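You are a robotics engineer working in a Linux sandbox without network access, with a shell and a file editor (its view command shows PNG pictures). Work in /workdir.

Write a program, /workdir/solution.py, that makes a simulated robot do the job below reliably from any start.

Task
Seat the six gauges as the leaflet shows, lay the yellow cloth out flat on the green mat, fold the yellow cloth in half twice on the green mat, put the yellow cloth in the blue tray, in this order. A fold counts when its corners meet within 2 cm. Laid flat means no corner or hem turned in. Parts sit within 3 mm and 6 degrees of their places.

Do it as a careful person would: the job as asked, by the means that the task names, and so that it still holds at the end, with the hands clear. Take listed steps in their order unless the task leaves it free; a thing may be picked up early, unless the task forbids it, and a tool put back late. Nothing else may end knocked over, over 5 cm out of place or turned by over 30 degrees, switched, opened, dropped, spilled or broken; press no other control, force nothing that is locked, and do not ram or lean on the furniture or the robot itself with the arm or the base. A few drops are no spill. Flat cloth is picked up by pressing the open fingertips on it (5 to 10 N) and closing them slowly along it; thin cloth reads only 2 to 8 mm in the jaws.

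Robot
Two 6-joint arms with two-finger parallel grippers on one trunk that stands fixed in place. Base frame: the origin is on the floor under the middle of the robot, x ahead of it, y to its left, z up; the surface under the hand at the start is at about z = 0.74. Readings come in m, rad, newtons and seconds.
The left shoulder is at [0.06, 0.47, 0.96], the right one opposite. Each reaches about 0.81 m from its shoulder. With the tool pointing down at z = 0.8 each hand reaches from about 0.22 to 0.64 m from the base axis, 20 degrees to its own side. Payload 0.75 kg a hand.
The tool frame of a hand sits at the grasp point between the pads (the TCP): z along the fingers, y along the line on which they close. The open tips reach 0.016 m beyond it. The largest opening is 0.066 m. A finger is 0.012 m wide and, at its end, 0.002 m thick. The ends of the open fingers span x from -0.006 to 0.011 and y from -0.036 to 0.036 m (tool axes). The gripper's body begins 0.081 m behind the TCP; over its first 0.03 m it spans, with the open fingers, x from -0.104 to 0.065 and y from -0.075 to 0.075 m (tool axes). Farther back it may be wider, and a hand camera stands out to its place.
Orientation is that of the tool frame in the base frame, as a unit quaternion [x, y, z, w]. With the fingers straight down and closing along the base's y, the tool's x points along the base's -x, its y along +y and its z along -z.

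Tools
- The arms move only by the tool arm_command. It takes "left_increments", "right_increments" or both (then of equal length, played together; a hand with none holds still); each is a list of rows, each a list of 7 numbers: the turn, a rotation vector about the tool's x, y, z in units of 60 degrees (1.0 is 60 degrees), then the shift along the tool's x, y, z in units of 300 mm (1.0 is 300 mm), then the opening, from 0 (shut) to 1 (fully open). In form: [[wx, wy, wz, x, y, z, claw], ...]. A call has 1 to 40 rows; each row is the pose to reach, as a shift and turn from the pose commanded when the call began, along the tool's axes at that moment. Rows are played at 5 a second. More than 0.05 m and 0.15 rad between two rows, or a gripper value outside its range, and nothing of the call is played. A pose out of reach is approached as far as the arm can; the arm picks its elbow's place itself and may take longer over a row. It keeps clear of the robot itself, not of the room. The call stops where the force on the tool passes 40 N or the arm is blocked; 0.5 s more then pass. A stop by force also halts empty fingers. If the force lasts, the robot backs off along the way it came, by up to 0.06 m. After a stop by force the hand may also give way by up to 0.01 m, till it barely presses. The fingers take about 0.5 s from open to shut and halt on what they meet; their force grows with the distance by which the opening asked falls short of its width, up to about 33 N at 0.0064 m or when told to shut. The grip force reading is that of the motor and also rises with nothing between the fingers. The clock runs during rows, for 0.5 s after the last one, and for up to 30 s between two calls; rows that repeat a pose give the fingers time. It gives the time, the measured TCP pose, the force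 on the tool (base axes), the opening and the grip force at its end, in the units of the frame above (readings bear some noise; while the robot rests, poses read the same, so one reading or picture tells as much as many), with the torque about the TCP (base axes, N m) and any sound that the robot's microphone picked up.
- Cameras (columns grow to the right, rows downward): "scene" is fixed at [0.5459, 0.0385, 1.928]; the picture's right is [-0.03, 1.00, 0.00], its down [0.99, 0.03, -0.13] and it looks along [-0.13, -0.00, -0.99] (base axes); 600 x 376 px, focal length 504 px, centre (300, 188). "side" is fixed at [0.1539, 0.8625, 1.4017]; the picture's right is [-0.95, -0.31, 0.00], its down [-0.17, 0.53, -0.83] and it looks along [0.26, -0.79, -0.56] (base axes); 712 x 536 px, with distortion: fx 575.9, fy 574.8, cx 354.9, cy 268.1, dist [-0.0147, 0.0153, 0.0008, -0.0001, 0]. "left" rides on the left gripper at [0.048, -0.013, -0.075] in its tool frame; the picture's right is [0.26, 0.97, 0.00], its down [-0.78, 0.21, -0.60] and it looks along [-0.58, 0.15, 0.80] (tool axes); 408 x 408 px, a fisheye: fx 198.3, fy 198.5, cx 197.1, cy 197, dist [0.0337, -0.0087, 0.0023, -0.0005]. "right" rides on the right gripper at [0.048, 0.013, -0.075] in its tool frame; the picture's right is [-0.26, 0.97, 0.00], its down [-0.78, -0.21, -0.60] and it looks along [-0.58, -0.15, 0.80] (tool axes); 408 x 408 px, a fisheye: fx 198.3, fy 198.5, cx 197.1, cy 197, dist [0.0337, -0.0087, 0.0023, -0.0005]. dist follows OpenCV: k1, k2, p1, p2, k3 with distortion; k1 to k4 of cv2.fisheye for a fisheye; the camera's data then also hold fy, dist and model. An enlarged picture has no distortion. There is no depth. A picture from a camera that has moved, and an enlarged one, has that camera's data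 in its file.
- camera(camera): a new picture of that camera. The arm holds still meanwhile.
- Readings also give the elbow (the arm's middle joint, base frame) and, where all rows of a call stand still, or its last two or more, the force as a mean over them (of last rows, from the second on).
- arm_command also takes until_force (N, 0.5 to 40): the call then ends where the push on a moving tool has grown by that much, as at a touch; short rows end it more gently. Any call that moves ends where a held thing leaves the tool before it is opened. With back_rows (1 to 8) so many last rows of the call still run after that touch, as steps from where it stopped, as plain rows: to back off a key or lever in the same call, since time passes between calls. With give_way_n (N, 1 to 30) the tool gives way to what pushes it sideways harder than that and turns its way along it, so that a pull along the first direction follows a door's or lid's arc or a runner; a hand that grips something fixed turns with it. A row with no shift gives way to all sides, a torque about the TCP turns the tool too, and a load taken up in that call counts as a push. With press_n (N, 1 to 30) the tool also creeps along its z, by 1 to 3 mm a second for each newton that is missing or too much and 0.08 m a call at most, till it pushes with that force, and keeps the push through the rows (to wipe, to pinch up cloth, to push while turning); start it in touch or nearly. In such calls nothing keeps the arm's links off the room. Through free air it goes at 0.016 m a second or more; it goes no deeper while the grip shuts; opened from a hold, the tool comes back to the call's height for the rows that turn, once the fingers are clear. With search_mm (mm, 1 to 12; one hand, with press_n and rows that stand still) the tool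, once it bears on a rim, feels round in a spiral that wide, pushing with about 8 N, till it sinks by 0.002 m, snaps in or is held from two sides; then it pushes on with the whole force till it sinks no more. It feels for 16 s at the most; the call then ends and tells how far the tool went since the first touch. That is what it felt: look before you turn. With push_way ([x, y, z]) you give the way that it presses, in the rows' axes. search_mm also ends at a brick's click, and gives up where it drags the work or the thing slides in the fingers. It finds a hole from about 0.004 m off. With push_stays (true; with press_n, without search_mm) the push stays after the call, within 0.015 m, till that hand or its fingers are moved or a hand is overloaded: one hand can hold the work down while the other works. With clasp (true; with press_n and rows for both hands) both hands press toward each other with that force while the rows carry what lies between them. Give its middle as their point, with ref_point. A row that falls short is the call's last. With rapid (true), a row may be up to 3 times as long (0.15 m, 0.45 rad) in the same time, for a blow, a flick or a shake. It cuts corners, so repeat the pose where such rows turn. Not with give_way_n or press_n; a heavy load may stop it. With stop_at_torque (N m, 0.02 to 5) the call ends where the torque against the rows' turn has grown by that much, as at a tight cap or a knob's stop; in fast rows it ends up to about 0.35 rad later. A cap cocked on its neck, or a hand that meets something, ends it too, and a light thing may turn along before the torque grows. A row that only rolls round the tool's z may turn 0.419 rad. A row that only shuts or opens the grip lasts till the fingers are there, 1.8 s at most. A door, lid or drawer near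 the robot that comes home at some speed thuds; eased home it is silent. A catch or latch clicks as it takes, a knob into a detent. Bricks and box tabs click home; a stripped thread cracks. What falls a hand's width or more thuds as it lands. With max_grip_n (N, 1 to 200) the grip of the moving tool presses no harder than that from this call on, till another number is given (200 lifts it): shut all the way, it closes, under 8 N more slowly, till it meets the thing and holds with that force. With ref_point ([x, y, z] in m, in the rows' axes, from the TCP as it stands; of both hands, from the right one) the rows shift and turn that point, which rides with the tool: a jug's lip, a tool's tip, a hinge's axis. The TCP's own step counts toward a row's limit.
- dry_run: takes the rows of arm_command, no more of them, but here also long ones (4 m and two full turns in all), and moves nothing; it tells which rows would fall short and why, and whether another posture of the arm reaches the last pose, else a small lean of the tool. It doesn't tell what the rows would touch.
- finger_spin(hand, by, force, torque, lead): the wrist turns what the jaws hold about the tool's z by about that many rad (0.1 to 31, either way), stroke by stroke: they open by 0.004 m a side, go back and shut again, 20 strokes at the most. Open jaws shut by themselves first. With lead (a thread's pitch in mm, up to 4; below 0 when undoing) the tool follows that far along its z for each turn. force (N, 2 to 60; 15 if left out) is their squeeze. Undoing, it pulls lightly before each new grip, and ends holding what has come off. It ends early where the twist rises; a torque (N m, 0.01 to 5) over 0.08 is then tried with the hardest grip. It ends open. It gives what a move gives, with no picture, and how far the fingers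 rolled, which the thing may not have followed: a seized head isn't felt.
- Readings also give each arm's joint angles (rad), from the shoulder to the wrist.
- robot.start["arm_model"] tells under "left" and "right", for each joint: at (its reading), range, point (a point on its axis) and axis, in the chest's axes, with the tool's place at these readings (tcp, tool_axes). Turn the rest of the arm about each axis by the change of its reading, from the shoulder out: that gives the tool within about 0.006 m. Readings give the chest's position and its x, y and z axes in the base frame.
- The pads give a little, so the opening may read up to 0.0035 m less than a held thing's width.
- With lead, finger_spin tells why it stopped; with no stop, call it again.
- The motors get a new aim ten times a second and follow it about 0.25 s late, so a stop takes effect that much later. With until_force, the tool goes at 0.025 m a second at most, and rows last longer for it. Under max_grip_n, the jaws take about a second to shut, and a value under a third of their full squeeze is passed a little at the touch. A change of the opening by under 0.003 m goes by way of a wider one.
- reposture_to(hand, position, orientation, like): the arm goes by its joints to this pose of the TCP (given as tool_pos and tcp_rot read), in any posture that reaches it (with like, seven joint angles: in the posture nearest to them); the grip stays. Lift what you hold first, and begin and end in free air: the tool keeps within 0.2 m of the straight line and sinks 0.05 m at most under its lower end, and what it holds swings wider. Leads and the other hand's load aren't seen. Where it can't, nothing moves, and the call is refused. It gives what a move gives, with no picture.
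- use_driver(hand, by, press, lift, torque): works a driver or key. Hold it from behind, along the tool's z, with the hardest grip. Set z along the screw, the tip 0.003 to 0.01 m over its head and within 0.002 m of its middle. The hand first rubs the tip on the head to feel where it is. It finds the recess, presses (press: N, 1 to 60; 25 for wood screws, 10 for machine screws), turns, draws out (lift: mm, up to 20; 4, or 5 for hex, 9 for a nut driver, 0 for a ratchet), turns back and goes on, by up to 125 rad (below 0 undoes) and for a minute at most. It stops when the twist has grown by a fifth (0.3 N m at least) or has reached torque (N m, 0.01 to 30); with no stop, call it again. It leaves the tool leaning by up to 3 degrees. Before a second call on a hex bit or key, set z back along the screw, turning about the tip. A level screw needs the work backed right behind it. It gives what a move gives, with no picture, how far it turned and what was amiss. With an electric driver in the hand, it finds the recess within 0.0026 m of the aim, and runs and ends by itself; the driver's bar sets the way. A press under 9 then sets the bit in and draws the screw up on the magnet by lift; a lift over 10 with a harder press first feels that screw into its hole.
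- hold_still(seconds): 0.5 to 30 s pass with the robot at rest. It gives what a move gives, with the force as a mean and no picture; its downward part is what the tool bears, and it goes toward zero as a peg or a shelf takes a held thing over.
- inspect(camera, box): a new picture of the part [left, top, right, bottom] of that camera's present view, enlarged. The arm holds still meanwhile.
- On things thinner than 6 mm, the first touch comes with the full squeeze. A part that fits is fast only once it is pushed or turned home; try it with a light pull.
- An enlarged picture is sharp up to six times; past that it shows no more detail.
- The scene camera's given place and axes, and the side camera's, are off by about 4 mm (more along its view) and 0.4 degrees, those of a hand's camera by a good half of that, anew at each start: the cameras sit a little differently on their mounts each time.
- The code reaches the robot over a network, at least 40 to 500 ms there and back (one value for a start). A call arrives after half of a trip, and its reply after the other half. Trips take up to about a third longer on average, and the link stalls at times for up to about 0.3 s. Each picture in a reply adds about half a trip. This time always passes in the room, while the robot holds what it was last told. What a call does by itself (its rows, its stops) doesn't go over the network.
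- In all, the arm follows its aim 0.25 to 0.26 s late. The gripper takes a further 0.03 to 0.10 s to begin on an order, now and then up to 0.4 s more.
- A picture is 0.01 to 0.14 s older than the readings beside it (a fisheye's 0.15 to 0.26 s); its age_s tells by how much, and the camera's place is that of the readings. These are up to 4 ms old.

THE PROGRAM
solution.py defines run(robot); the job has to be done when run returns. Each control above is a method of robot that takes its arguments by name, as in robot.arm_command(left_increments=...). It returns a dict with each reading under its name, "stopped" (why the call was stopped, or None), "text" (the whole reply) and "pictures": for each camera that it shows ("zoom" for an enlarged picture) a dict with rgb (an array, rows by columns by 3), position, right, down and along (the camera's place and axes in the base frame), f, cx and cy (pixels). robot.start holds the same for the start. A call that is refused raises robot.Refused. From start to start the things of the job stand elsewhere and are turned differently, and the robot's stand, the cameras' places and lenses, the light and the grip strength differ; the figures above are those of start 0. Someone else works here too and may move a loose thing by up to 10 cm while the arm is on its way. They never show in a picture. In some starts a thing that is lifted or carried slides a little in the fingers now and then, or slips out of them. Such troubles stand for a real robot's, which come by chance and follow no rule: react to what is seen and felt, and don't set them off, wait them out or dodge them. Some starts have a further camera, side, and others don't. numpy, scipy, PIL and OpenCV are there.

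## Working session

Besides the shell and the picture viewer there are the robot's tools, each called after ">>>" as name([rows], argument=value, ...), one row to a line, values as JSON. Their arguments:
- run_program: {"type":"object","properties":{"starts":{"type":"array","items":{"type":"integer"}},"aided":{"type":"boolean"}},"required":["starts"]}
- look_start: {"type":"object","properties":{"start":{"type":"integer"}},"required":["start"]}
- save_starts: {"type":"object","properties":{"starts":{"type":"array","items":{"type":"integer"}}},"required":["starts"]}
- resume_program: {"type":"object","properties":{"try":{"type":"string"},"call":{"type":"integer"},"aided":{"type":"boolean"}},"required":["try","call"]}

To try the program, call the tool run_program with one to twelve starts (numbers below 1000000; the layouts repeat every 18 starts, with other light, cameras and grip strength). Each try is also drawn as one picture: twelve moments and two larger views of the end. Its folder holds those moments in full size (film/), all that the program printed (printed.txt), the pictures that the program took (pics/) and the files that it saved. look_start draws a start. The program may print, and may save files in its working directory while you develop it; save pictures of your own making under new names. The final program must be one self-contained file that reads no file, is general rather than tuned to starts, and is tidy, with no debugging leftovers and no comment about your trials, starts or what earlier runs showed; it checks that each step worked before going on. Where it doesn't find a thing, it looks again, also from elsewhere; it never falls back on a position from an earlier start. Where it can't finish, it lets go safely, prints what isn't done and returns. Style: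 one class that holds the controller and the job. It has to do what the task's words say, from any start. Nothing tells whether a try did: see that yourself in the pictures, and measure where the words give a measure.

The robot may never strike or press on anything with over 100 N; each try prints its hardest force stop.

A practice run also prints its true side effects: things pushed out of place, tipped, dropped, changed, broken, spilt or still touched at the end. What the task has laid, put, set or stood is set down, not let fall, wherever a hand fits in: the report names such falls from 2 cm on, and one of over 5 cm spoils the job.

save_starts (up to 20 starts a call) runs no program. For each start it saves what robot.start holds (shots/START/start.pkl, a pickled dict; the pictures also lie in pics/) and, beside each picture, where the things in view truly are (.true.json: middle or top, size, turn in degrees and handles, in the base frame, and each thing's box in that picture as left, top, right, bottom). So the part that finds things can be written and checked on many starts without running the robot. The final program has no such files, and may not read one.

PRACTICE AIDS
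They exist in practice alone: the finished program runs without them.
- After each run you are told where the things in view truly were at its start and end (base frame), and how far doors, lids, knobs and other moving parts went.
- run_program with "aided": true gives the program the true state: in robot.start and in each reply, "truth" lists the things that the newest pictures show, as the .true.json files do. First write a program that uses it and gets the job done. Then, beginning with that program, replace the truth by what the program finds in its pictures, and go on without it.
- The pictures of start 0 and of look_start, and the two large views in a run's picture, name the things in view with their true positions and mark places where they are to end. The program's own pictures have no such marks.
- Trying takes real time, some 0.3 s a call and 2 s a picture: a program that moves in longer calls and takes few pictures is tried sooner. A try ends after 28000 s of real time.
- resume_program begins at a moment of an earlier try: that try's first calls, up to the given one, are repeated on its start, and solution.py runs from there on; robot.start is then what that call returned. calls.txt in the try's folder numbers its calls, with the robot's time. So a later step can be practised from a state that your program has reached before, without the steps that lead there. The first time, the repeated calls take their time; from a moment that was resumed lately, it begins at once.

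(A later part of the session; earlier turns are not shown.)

>>> run_program(starts=[132,133,134,135,136,137,138,139,140,141,142,143])

```text
start 132: the program ran to its end; ended at 599 s after 345 calls; force stops 0; side effects: none; picture: runs/165_start132/film.png
truly, at the start (base frame, m): green plug gauge middle [0.294, 0.396, 0.778], turned 69.0 degrees; orange plug gauge middle [0.315, 0.206, 0.778], turned -22.0 degrees; blue plug gauge middle [0.388, 0.422, 0.778], turned 13.0 degrees; black plug gauge middle [0.303, 0.262, 0.778], turned -62.0 degrees; small ring gauge middle [0.421, 0.352, 0.748], turned 102.0 degrees; large ring gauge middle [0.43, 0.277, 0.75], turned -69.0 degrees; yellow cloth middle [0.384, -0.366, 0.762], its own corners [[0.311, -0.377, 0.755], [0.346, -0.46, 0.742], [0.34, -0.42, 0.781], [0.427, -0.267, 0.741]], 21% lying open; green mat top [0.461, -0.03, 0.743], turned 90.0 degrees; cloth tray top [0.586, -0.365, 0.744], turned -90.0 degrees; gauge stand middle [0.536, 0.305, 0.762], turned -90.0 degrees; blue tray middle [0.586, -0.365, 0.755], turned -90.0 degrees
truly, at the end (base frame, m): green plug gauge middle [0.251, 0.376, 0.749], turned 116.0 degrees; orange plug gauge middle [0.568, 0.332, 0.792], turned 10.0 degrees; blue plug gauge middle [0.568, 0.282, 0.792], turned 5.0 degrees; black plug gauge middle [0.569, 0.23, 0.792], turned 23.0 degrees; small ring gauge middle [0.513, 0.352, 0.778], turned 127.0 degrees; large ring gauge middle [0.513, 0.26, 0.78], turned -60.0 degrees; yellow cloth middle [0.384, -0.366, 0.762], its own corners [[0.311, -0.377, 0.755], [0.346, -0.46, 0.742], [0.34, -0.42, 0.781], [0.427, -0.267, 0.741]], 21% lying open; green mat top [0.461, -0.03, 0.743], turned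 90.0 degrees; cloth tray top [0.586, -0.365, 0.744], turned -90.0 degrees
Trying again: stopped in row 8 (left hand): the held thing left the tool; the commanded pose is now the measured one
Trying again: the green plug gauge is not in view
Trying again: the green plug gauge is not in view
Trying again: the green plug gauge is not in view
Trying again: the green plug gauge is not in view
Trying again: the green plug gauge is not in view
Trying again: the green plug gauge is not in view
Trying again: the green plug gauge is not in view
Trying again: the green plug gauge is not in view
Trying again: the green plug gauge is not in view
Trying again: the green plug gauge is not in view
Trying again: the green plug gauge is not in view
Trying again: the green plug gauge is not in view
Trying again: the green plug gauge is not in view
Trying again: the green plug gauge is not in view
Trying again: the green plug gauge is not in view
Trying again: the green plug gauge is not in view
Trying again: the green plug gauge is not in view
Trying again: the green plug gauge is not in view
Trying again: the green plug gauge is not in view
Giving up: not all gauges could be seated
Not done: seat the six gauges; lay the yellow cloth flat, fold it twice and put it in the blue tray

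start 133: the program ran to its end; ended at 2405 s after 1312 calls; force stops 2, the hardest at 40 N; side effects: none; picture: runs/165_start133/film.png
truly, at the start (base frame, m): green plug gauge middle [0.484, 0.467, 0.778], turned 177.0 degrees; orange plug gauge middle [0.368, 0.253, 0.778], turned -34.0 degrees; blue plug gauge middle [0.544, 0.392, 0.778], turned 83.0 degrees; black plug gauge middle [0.435, 0.273, 0.778], turned -10.0 degrees; small ring gauge middle [0.456, 0.35, 0.748], turned 23.0 degrees; large ring gauge middle [0.429, 0.206, 0.75], turned -86.0 degrees; yellow cloth middle [0.392, -0.421, 0.762], its own corners [[0.32, -0.421, 0.77], [0.367, -0.497, 0.742], [0.356, -0.473, 0.777], [0.414, -0.316, 0.741]], 20% lying open; green mat top [0.511, -0.08, 0.743], turned 90.0 degrees; cloth tray top [0.636, -0.415, 0.744], turned -90.0 degrees
truly, at the end (base frame, m): green plug gauge middle [0.618, 0.33, 0.792], turned -157.0 degrees; orange plug gauge middle [0.618, 0.282, 0.792], turned 31.0 degrees; blue plug gauge middle [0.618, 0.232, 0.792], turned 119.0 degrees; black plug gauge middle [0.617, 0.18, 0.792], turned 61.0 degrees; small ring gauge middle [0.563, 0.303, 0.778], turned 21.0 degrees; large ring gauge middle [0.562, 0.211, 0.78], turned -48.0 degrees; yellow cloth middle [0.642, -0.411, 0.749], its own corners [[0.711, -0.338, 0.745], [0.702, -0.34, 0.748], [0.703, -0.344, 0.754], [0.694, -0.352, 0.747]], 26% lying open; green mat top [0.511, -0.08, 0.743], turned 90.0 degrees; cloth tray top [0.632, -0.421, 0.744], turned -91.0 degrees
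Trying again: stopped in row 3 (right hand): the held thing left the tool; the commanded pose is now the measured one
Trying again: the cloth cannot be laid within reach
Fold 2 is untidy; opening the cloth again.
Trying again: the cloth cannot be laid within reach
Trying again: the cloth cannot be laid within reach
Trying again: the cloth cannot be laid within reach
Trying again: the cloth cannot be laid within reach
Fold 2 is untidy; opening the cloth again.
Trying again: the cloth cannot be laid within reach
Trying again: the cloth cannot be laid within reach
All done.

start 134: the program ran to its end; ended at 1034 s after 583 calls; force stops 1, the hardest at 40 N; side effects: none; picture: runs/165_start134/film.png
truly, at the start (base frame, m): green plug gauge middle [0.49, 0.268, 0.778], turned -117.0 degrees; orange plug gauge middle [0.486, 0.221, 0.778], turned 19.0 degrees; blue plug gauge middle [0.332, 0.305, 0.778], turned -124.0 degrees; black plug gauge middle [0.34, 0.245, 0.778], turned -2.0 degrees; small ring gauge middle [0.446, 0.375, 0.748], turned 133.0 degrees; large ring gauge middle [0.476, 0.478, 0.75], turned 43.0 degrees; yellow cloth middle [0.382, -0.397, 0.761], its own corners [[0.317, -0.393, 0.763], [0.343, -0.469, 0.742], [0.319, -0.442, 0.769], [0.428, -0.301, 0.741]], 20% lying open; green mat top [0.511, -0.03, 0.743], turned 90.0 degrees; cloth tray top [0.636, -0.365, 0.744], turned -90.0 degrees; gauge stand middle [0.586, 0.305, 0.762], turned -90.0 degrees
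truly, at the end (base frame, m): green plug gauge middle [0.618, 0.38, 0.792], turned -105.0 degrees; orange plug gauge middle [0.618, 0.332, 0.792], turned 66.0 degrees; blue plug gauge middle [0.618, 0.282, 0.792], turned -41.0 degrees; black plug gauge middle [0.619, 0.23, 0.792], turned 74.0 degrees; small ring gauge middle [0.563, 0.351, 0.778], turned 134.0 degrees; large ring gauge middle [0.563, 0.26, 0.78], turned 20.0 degrees; yellow cloth middle [0.656, -0.353, 0.749], its own corners [[0.729, -0.295, 0.748], [0.726, -0.29, 0.748], [0.73, -0.287, 0.751], [0.725, -0.283, 0.754]], 26% lying open; green mat top [0.511, -0.03, 0.743], turned 90.0 degrees; cloth tray top [0.636, -0.365, 0.744], turned -90.0 degrees
Fold 2 is untidy; opening the cloth again.
Trying again: the right hand does not hold the cloth
All done.

start 135: the program ran to its end; ended at 665 s after 339 calls; force stops 1, the hardest at 40 N; side effects: none; picture: runs/165_start135/film.png
truly, at the start (base frame, m): green plug gauge middle [0.307, 0.277, 0.778], turned 156.0 degrees; orange plug gauge middle [0.371, 0.408, 0.778], turned 45.0 degrees; blue plug gauge middle [0.406, 0.279, 0.778], turned -116.0 degrees; black plug gauge middle [0.29, 0.517, 0.778], turned -46.0 degrees; small ring gauge middle [0.443, 0.486, 0.748], turned 22.0 degrees; large ring gauge middle [0.301, 0.215, 0.75], turned 109.0 degrees; yellow cloth middle [0.4, -0.42, 0.763], its own corners [[0.307, -0.442, 0.751], [0.355, -0.51, 0.742], [0.355, -0.478, 0.781], [0.47, -0.29, 0.743]], 25% lying open; green mat top [0.461, -0.03, 0.743], turned 90.0 degrees; cloth tray top [0.586, -0.365, 0.744], turned -90.0 degrees; gauge stand middle [0.536, 0.305, 0.762], turned -90.0 degrees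; blue tray middle [0.586, -0.365, 0.755], turned -90.0 degrees
truly, at the end (base frame, m): green plug gauge middle [0.567, 0.381, 0.792], turned -176.0 degrees; orange plug gauge middle [0.567, 0.332, 0.792], turned 41.0 degrees; blue plug gauge middle [0.567, 0.282, 0.792], turned -106.0 degrees; black plug gauge middle [0.567, 0.231, 0.792], turned -173.0 degrees; small ring gauge middle [0.512, 0.352, 0.778], turned 6.0 degrees; large ring gauge middle [0.512, 0.26, 0.78], turned 131.0 degrees; yellow cloth middle [0.596, -0.357, 0.75], its own corners [[0.678, -0.312, 0.745], [0.673, -0.293, 0.752], [0.675, -0.303, 0.749], [0.661, -0.292, 0.745]], 26% lying open; green mat top [0.461, -0.03, 0.743], turned 90.0 degrees; cloth tray top [0.586, -0.365, 0.744], turned -90.0 degrees
All done.

start 136: the program ran to its end; ended at 3205 s after 1656 calls; force stops 2, the hardest at 40 N; side effects: none; picture: runs/165_start136/film.png
truly, at the start (base frame, m): green plug gauge middle [0.439, 0.33, 0.778], turned -18.0 degrees; orange plug gauge middle [0.383, 0.235, 0.778], turned 7.0 degrees; blue plug gauge middle [0.54, 0.399, 0.778], turned 71.0 degrees; black plug gauge middle [0.468, 0.26, 0.778], turned 7.0 degrees; small ring gauge middle [0.485, 0.468, 0.748], turned 75.0 degrees; large ring gauge middle [0.53, 0.251, 0.75], turned 88.0 degrees; yellow cloth middle [0.457, -0.421, 0.761], its own corners [[0.392, -0.425, 0.773], [0.47, -0.495, 0.742], [0.448, -0.486, 0.743], [0.451, -0.3, 0.741]], 21% lying open; green mat top [0.561, -0.03, 0.743], turned 90.0 degrees; cloth tray top [0.686, -0.365, 0.744], turned -90.0 degrees
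truly, at the end (base frame, m): green plug gauge middle [0.68, 0.377, 0.792], turned 12.0 degrees; orange plug gauge middle [0.679, 0.329, 0.792], turned 88.0 degrees; blue plug gauge middle [0.678, 0.279, 0.792], turned 130.0 degrees; black plug gauge middle [0.676, 0.227, 0.792], turned 71.0 degrees; small ring gauge middle [0.625, 0.351, 0.778], turned 99.0 degrees; large ring gauge middle [0.622, 0.259, 0.78], turned 91.0 degrees; yellow cloth middle [0.689, -0.358, 0.75], its own corners [[0.767, -0.297, 0.753], [0.765, -0.306, 0.758], [0.757, -0.295, 0.747], [0.76, -0.294, 0.751]], 25% lying open; green mat top [0.561, -0.03, 0.743], turned 90.0 degrees; cloth tray top [0.684, -0.365, 0.744], turned -90.0 degrees
Trying again: a pose is out of reach
Trying again: a pose is out of reach
Trying again: the small ring gauge has turned in the fingers
Trying again: the small ring gauge has turned in the fingers
Trying again: stopped in row 4 (right hand): the held thing left the tool; the commanded pose is now the measured one
Trying again: the right hand does not hold the cloth
Fold 1 is untidy; opening the cloth again.
Trying again: stopped in row 7 (left hand): the held thing left the tool; the commanded pose is now the measured one
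Trying again: the folded cloth does not show its stripes
Trying again: the folded cloth does not show its stripes
Trying again: the folded cloth does not show its stripes
Trying again: the folded cloth does not show its stripes
Trying again: the folded cloth does not show its stripes
Trying again: the folded cloth does not show its stripes
Fold 1 is untidy; opening the cloth again.
Trying again: the right hand does not hold the cloth
Fold 1 is untidy; opening the cloth again.
Fold 2 is untidy; opening the cloth again.
Trying again: a pose is out of reach
Fold 2 is untidy; opening the cloth again.
Trying again: the yellow cloth is out of reach
All done.

start 137: the program ran to its end; ended at 675 s after 397 calls; force stops 0; side effects: none; picture: runs/165_start137/film.png
truly, at the start (base frame, m): green plug gauge middle [0.415, 0.409, 0.778], turned 58.0 degrees; orange plug gauge middle [0.345, 0.155, 0.778], turned -159.0 degrees; blue plug gauge middle [0.331, 0.231, 0.778], turned 63.0 degrees; black plug gauge middle [0.43, 0.14, 0.778], turned 1.0 degrees; small ring gauge middle [0.335, 0.406, 0.748], turned -140.0 degrees; large ring gauge middle [0.422, 0.241, 0.75], turned 90.0 degrees; yellow cloth middle [0.362, -0.429, 0.763], its own corners [[0.284, -0.436, 0.756], [0.348, -0.496, 0.742], [0.31, -0.474, 0.768], [0.378, -0.315, 0.741]], 20% lying open; green mat top [0.461, -0.08, 0.743], turned 90.0 degrees; cloth tray top [0.586, -0.415, 0.744], turned -90.0 degrees; gauge stand middle [0.536, 0.255, 0.762], turned -90.0 degrees
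truly, at the end (base frame, m): green plug gauge middle [0.568, 0.33, 0.792], turned 51.0 degrees; orange plug gauge middle [0.568, 0.282, 0.792], turned -133.0 degrees; blue plug gauge middle [0.568, 0.232, 0.792], turned 139.0 degrees; black plug gauge middle [0.568, 0.18, 0.792], turned 72.0 degrees; small ring gauge middle [0.513, 0.302, 0.778], turned -147.0 degrees; large ring gauge middle [0.513, 0.21, 0.78], turned 104.0 degrees; yellow cloth middle [0.602, -0.42, 0.75], its own corners [[0.673, -0.356, 0.749], [0.678, -0.362, 0.755], [0.68, -0.369, 0.751], [0.671, -0.358, 0.745]], 25% lying open; green mat top [0.461, -0.08, 0.743], turned 90.0 degrees; cloth tray top [0.586, -0.415, 0.744], turned -90.0 degrees
Trying again: the large ring gauge has turned in the fingers
All done.

start 138: the program ran to its end; ended at 713 s after 369 calls; force stops 1, the hardest at 40 N; side effects: none; picture: runs/165_start138/film.png
truly, at the start (base frame, m): green plug gauge middle [0.332, 0.485, 0.778], turned -101.0 degrees; orange plug gauge middle [0.366, 0.378, 0.778], turned 106.0 degrees; blue plug gauge middle [0.48, 0.399, 0.778], turned 97.0 degrees; black plug gauge middle [0.334, 0.264, 0.778], turned -15.0 degrees; small ring gauge middle [0.461, 0.469, 0.748], turned -41.0 degrees; large ring gauge middle [0.438, 0.297, 0.75], turned 126.0 degrees; yellow cloth middle [0.408, -0.368, 0.761], its own corners [[0.333, -0.391, 0.744], [0.402, -0.44, 0.742], [0.384, -0.418, 0.787], [0.423, -0.282, 0.745]], 19% lying open; green mat top [0.511, 0.02, 0.743], turned 90.0 degrees; cloth tray top [0.636, -0.315, 0.744], turned -90.0 degrees; gauge stand middle [0.586, 0.355, 0.762], turned -90.0 degrees
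truly, at the end (base frame, m): green plug gauge middle [0.62, 0.43, 0.792], turned -30.0 degrees; orange plug gauge middle [0.62, 0.382, 0.792], turned 164.0 degrees; blue plug gauge middle [0.619, 0.332, 0.792], turned 132.0 degrees; black plug gauge middle [0.618, 0.28, 0.792], turned 58.0 degrees; small ring gauge middle [0.565, 0.403, 0.778], turned -39.0 degrees; large ring gauge middle [0.563, 0.311, 0.78], turned 135.0 degrees; yellow cloth middle [0.633, -0.313, 0.751], its own corners [[0.705, -0.238, 0.745], [0.709, -0.248, 0.746], [0.707, -0.262, 0.752], [0.704, -0.261, 0.745]], 25% lying open; green mat top [0.511, 0.02, 0.743], turned 90.0 degrees; cloth tray top [0.635, -0.316, 0.744], turned -90.0 degrees
Trying again: stopped in row 8 (left hand): the held thing left the tool; the commanded pose is now the measured one
All done.

start 139: the program ran to its end; ended at 668 s after 358 calls; force stops 1, the hardest at 40 N; side effects: none; picture: runs/165_start139/film.png
truly, at the start (base frame, m): green plug gauge middle [0.359, 0.174, 0.778], turned -91.0 degrees; orange plug gauge middle [0.333, 0.308, 0.778], turned -92.0 degrees; blue plug gauge middle [0.471, 0.324, 0.778], turned 86.0 degrees; black plug gauge middle [0.445, 0.153, 0.778], turned -140.0 degrees; small ring gauge middle [0.463, 0.446, 0.748], turned -178.0 degrees; large ring gauge middle [0.409, 0.326, 0.75], turned -81.0 degrees; yellow cloth middle [0.409, -0.432, 0.763], its own corners [[0.337, -0.394, 0.744], [0.349, -0.483, 0.742], [0.338, -0.452, 0.766], [0.487, -0.335, 0.748]], 19% lying open; green mat top [0.511, -0.08, 0.743], turned 90.0 degrees; cloth tray top [0.636, -0.415, 0.744], turned -90.0 degrees; gauge stand middle [0.586, 0.255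, 0.762], turned -90.0 degrees
truly, at the end (base frame, m): green plug gauge middle [0.618, 0.331, 0.792], turned -19.0 degrees; orange plug gauge middle [0.619, 0.283, 0.792], turned -18.0 degrees; blue plug gauge middle [0.621, 0.232, 0.792], turned 133.0 degrees; black plug gauge middle [0.622, 0.181, 0.792], turned -57.0 degrees; small ring gauge middle [0.564, 0.301, 0.778], turned 169.0 degrees; large ring gauge middle [0.566, 0.209, 0.78], turned -93.0 degrees; yellow cloth middle [0.641, -0.416, 0.749], its own corners [[0.711, -0.349, 0.755], [0.693, -0.365, 0.746], [0.713, -0.35, 0.748], [0.712, -0.35, 0.754]], 25% lying open; green mat top [0.511, -0.08, 0.743], turned 90.0 degrees; cloth tray top [0.635, -0.415, 0.744], turned -90.0 degrees
Trying again: stopped in row 10 (left hand): the held thing left the tool; the commanded pose is now the measured one
All done.

start 140: the program ran to its end; ended at 659 s after 374 calls; force stops 1, the hardest at 40 N; side effects: none; picture: runs/165_start140/film.png
truly, at the start (base frame, m): green plug gauge middle [0.35, 0.393, 0.778], turned 177.0 degrees; orange plug gauge middle [0.418, 0.213, 0.781], turned -116.0 degrees; blue plug gauge middle [0.476, 0.512, 0.778], turned -85.0 degrees; black plug gauge middle [0.399, 0.496, 0.778], turned -141.0 degrees; small ring gauge middle [0.483, 0.32, 0.748], turned 43.0 degrees; large ring gauge middle [0.402, 0.31, 0.75], turned -91.0 degrees; yellow cloth middle [0.394, -0.362, 0.764], its own corners [[0.318, -0.344, 0.757], [0.355, -0.442, 0.742], [0.347, -0.409, 0.781], [0.435, -0.266, 0.741]], 21% lying open; green mat top [0.511, 0.02, 0.743], turned 90.0 degrees; cloth tray top [0.636, -0.315, 0.744], turned -90.0 degrees;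 gauge stand middle [0.586, 0.355, 0.762], turned -90.0 degrees
truly, at the end (base frame, m): green plug gauge middle [0.617, 0.431, 0.792], turned -102.0 degrees; orange plug gauge middle [0.617, 0.383, 0.792], turned -89.0 degrees; blue plug gauge middle [0.617, 0.333, 0.792], turned -64.0 degrees; black plug gauge middle [0.617, 0.281, 0.792], turned -105.0 degrees; small ring gauge middle [0.562, 0.402, 0.778], turned 57.0 degrees; large ring gauge middle [0.562, 0.311, 0.78], turned -84.0 degrees; yellow cloth middle [0.639, -0.317, 0.75], its own corners [[0.708, -0.259, 0.745], [0.707, -0.248, 0.749], [0.71, -0.245, 0.751], [0.704, -0.25, 0.752]], 26% lying open; green mat top [0.511, 0.02, 0.743], turned 90.0 degrees; cloth tray top [0.636, -0.315, 0.744], turned -90.0 degrees
Trying again: stopped in row 2 (left hand): the held thing left the tool; the commanded pose is now the measured one
All done.

start 141: the program ran to its end; ended at 621 s after 329 calls; force stops 1, the hardest at 40 N; side effects: none; picture: runs/165_start141/film.png
truly, at the start (base frame, m): green plug gauge middle [0.438, 0.48, 0.778], turned -110.0 degrees; orange plug gauge middle [0.315, 0.436, 0.778], turned 6.0 degrees; blue plug gauge middle [0.32, 0.218, 0.778], turned 172.0 degrees; black plug gauge middle [0.373, 0.493, 0.778], turned 66.0 degrees; small ring gauge middle [0.355, 0.381, 0.748], turned -170.0 degrees; large ring gauge middle [0.398, 0.239, 0.75], turned 81.0 degrees; yellow cloth middle [0.332, -0.375, 0.765], its own corners [[0.259, -0.36, 0.77], [0.308, -0.45, 0.742], [0.286, -0.42, 0.764], [0.373, -0.27, 0.741]], 18% lying open; green mat top [0.461, -0.03, 0.743], turned 90.0 degrees; cloth tray top [0.586, -0.365, 0.744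], turned -90.0 degrees; gauge stand middle [0.536, 0.305, 0.762], turned -90.0 degrees
truly, at the end (base frame, m): green plug gauge middle [0.567, 0.381, 0.792], turned -123.0 degrees; orange plug gauge middle [0.567, 0.333, 0.792], turned 119.0 degrees; blue plug gauge middle [0.567, 0.283, 0.792], turned -152.0 degrees; black plug gauge middle [0.568, 0.231, 0.792], turned 77.0 degrees; small ring gauge middle [0.512, 0.352, 0.778], turned -167.0 degrees; large ring gauge middle [0.512, 0.261, 0.78], turned 101.0 degrees; yellow cloth middle [0.6, -0.366, 0.75], its own corners [[0.681, -0.316, 0.75], [0.674, -0.314, 0.748], [0.673, -0.303, 0.745], [0.677, -0.308, 0.761]], 25% lying open; green mat top [0.461, -0.03, 0.743], turned 90.0 degrees; cloth tray top [0.586, -0.365, 0.744], turned -90.0 degrees
All done.

start 142: the program ran to its end; ended at 2516 s after 1349 calls; force stops 2, the hardest at 40 N; side effects: none; picture: runs/165_start142/film.png
truly, at the start (base frame, m): green plug gauge middle [0.338, 0.542, 0.778], turned -98.0 degrees; orange plug gauge middle [0.459, 0.4, 0.778], turned -89.0 degrees; blue plug gauge middle [0.478, 0.529, 0.778], turned 167.0 degrees; black plug gauge middle [0.407, 0.159, 0.781], turned 106.0 degrees; small ring gauge middle [0.359, 0.411, 0.748], turned -135.0 degrees; large ring gauge middle [0.369, 0.298, 0.75], turned 19.0 degrees; yellow cloth middle [0.426, -0.344, 0.762], its own corners [[0.357, -0.362, 0.767], [0.436, -0.405, 0.742], [0.392, -0.398, 0.786], [0.451, -0.241, 0.741]], 20% lying open; green mat top [0.511, 0.02, 0.743], turned 90.0 degrees; cloth tray top [0.636, -0.315, 0.744], turned -90.0 degrees; blue tray middle [0.636, -0.315, 0.755], turned -90.0 degrees
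truly, at the end (base frame, m): green plug gauge middle [0.616, 0.43, 0.792], turned -47.0 degrees; orange plug gauge middle [0.617, 0.382, 0.792], turned -48.0 degrees; blue plug gauge middle [0.617, 0.332, 0.792], turned -175.0 degrees; black plug gauge middle [0.618, 0.28, 0.792], turned 179.0 degrees; small ring gauge middle [0.562, 0.402, 0.778], turned -131.0 degrees; large ring gauge middle [0.562, 0.31, 0.78], turned 31.0 degrees; yellow cloth middle [0.65, -0.303, 0.749], its own corners [[0.721, -0.232, 0.748], [0.716, -0.233, 0.748], [0.711, -0.232, 0.745], [0.723, -0.249, 0.752]], 26% lying open; green mat top [0.511, 0.02, 0.743], turned 90.0 degrees; cloth tray top [0.636, -0.315, 0.744], turned -90.0 degrees
Fold 2 is untidy; opening the cloth again.
Fold 2 is untidy; opening the cloth again.
Trying again: a pose is out of reach
Fold 2 is untidy; opening the cloth again.
Fold 2 is untidy; opening the cloth again.
All done.

start 143: the program ran to its end; ended at 3250 s after 1696 calls; force stops 1, the hardest at 40 N; side effects: none; picture: runs/165_start143/film.png
truly, at the start (base frame, m): green plug gauge middle [0.506, 0.319, 0.778], turned -67.0 degrees; orange plug gauge middle [0.402, 0.352, 0.778], turned -3.0 degrees; blue plug gauge middle [0.618, 0.44, 0.778], turned -175.0 degrees; black plug gauge middle [0.472, 0.488, 0.778], turned 120.0 degrees; small ring gauge middle [0.433, 0.279, 0.748], turned -109.0 degrees; large ring gauge middle [0.522, 0.233, 0.75], turned -77.0 degrees; yellow cloth middle [0.497, -0.386, 0.764], its own corners [[0.4, -0.36, 0.753], [0.467, -0.468, 0.742], [0.448, -0.445, 0.771], [0.538, -0.296, 0.744]], 19% lying open; green mat top [0.561, -0.03, 0.743], turned 90.0 degrees; cloth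 tray top [0.686, -0.365, 0.744], turned -90.0 degrees; gauge stand middle [0.636, 0.305, 0.762], turned -90.0 degrees
truly, at the end (base frame, m): green plug gauge middle [0.673, 0.379, 0.792], turned -14.0 degrees; orange plug gauge middle [0.676, 0.331, 0.792], turned 67.0 degrees; blue plug gauge middle [0.678, 0.281, 0.792], turned -145.0 degrees; black plug gauge middle [0.68, 0.229, 0.792], turned 158.0 degrees; small ring gauge middle [0.62, 0.348, 0.778], turned -91.0 degrees; large ring gauge middle [0.624, 0.256, 0.78], turned -74.0 degrees; yellow cloth middle [0.689, -0.363, 0.75], its own corners [[0.761, -0.29, 0.748], [0.759, -0.297, 0.752], [0.757, -0.304, 0.745], [0.76, -0.31, 0.745]], 26% lying open; green mat top [0.561, -0.03, 0.743], turned 90.0 degrees; cloth tray top [0.684, -0.367, 0.744], turned -90.0 degrees
Trying again: the large ring gauge has turned in the fingers
Trying again: the right hand does not hold the cloth
Trying again: the right hand does not hold the cloth
Fold 1 is untidy; opening the cloth again.
Fold 2 is untidy; opening the cloth again.
Trying again: the right hand does not hold the cloth
Fold 1 is untidy; opening the cloth again.
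Trying again: the right hand does not hold the cloth
Fold 1 is untidy; opening the cloth again.
Trying again: the right hand does not hold the cloth
Fold 1 is untidy; opening the cloth again.
Fold 2 is untidy; opening the cloth again.
Trying again: the yellow cloth is out of reach
All done.
```

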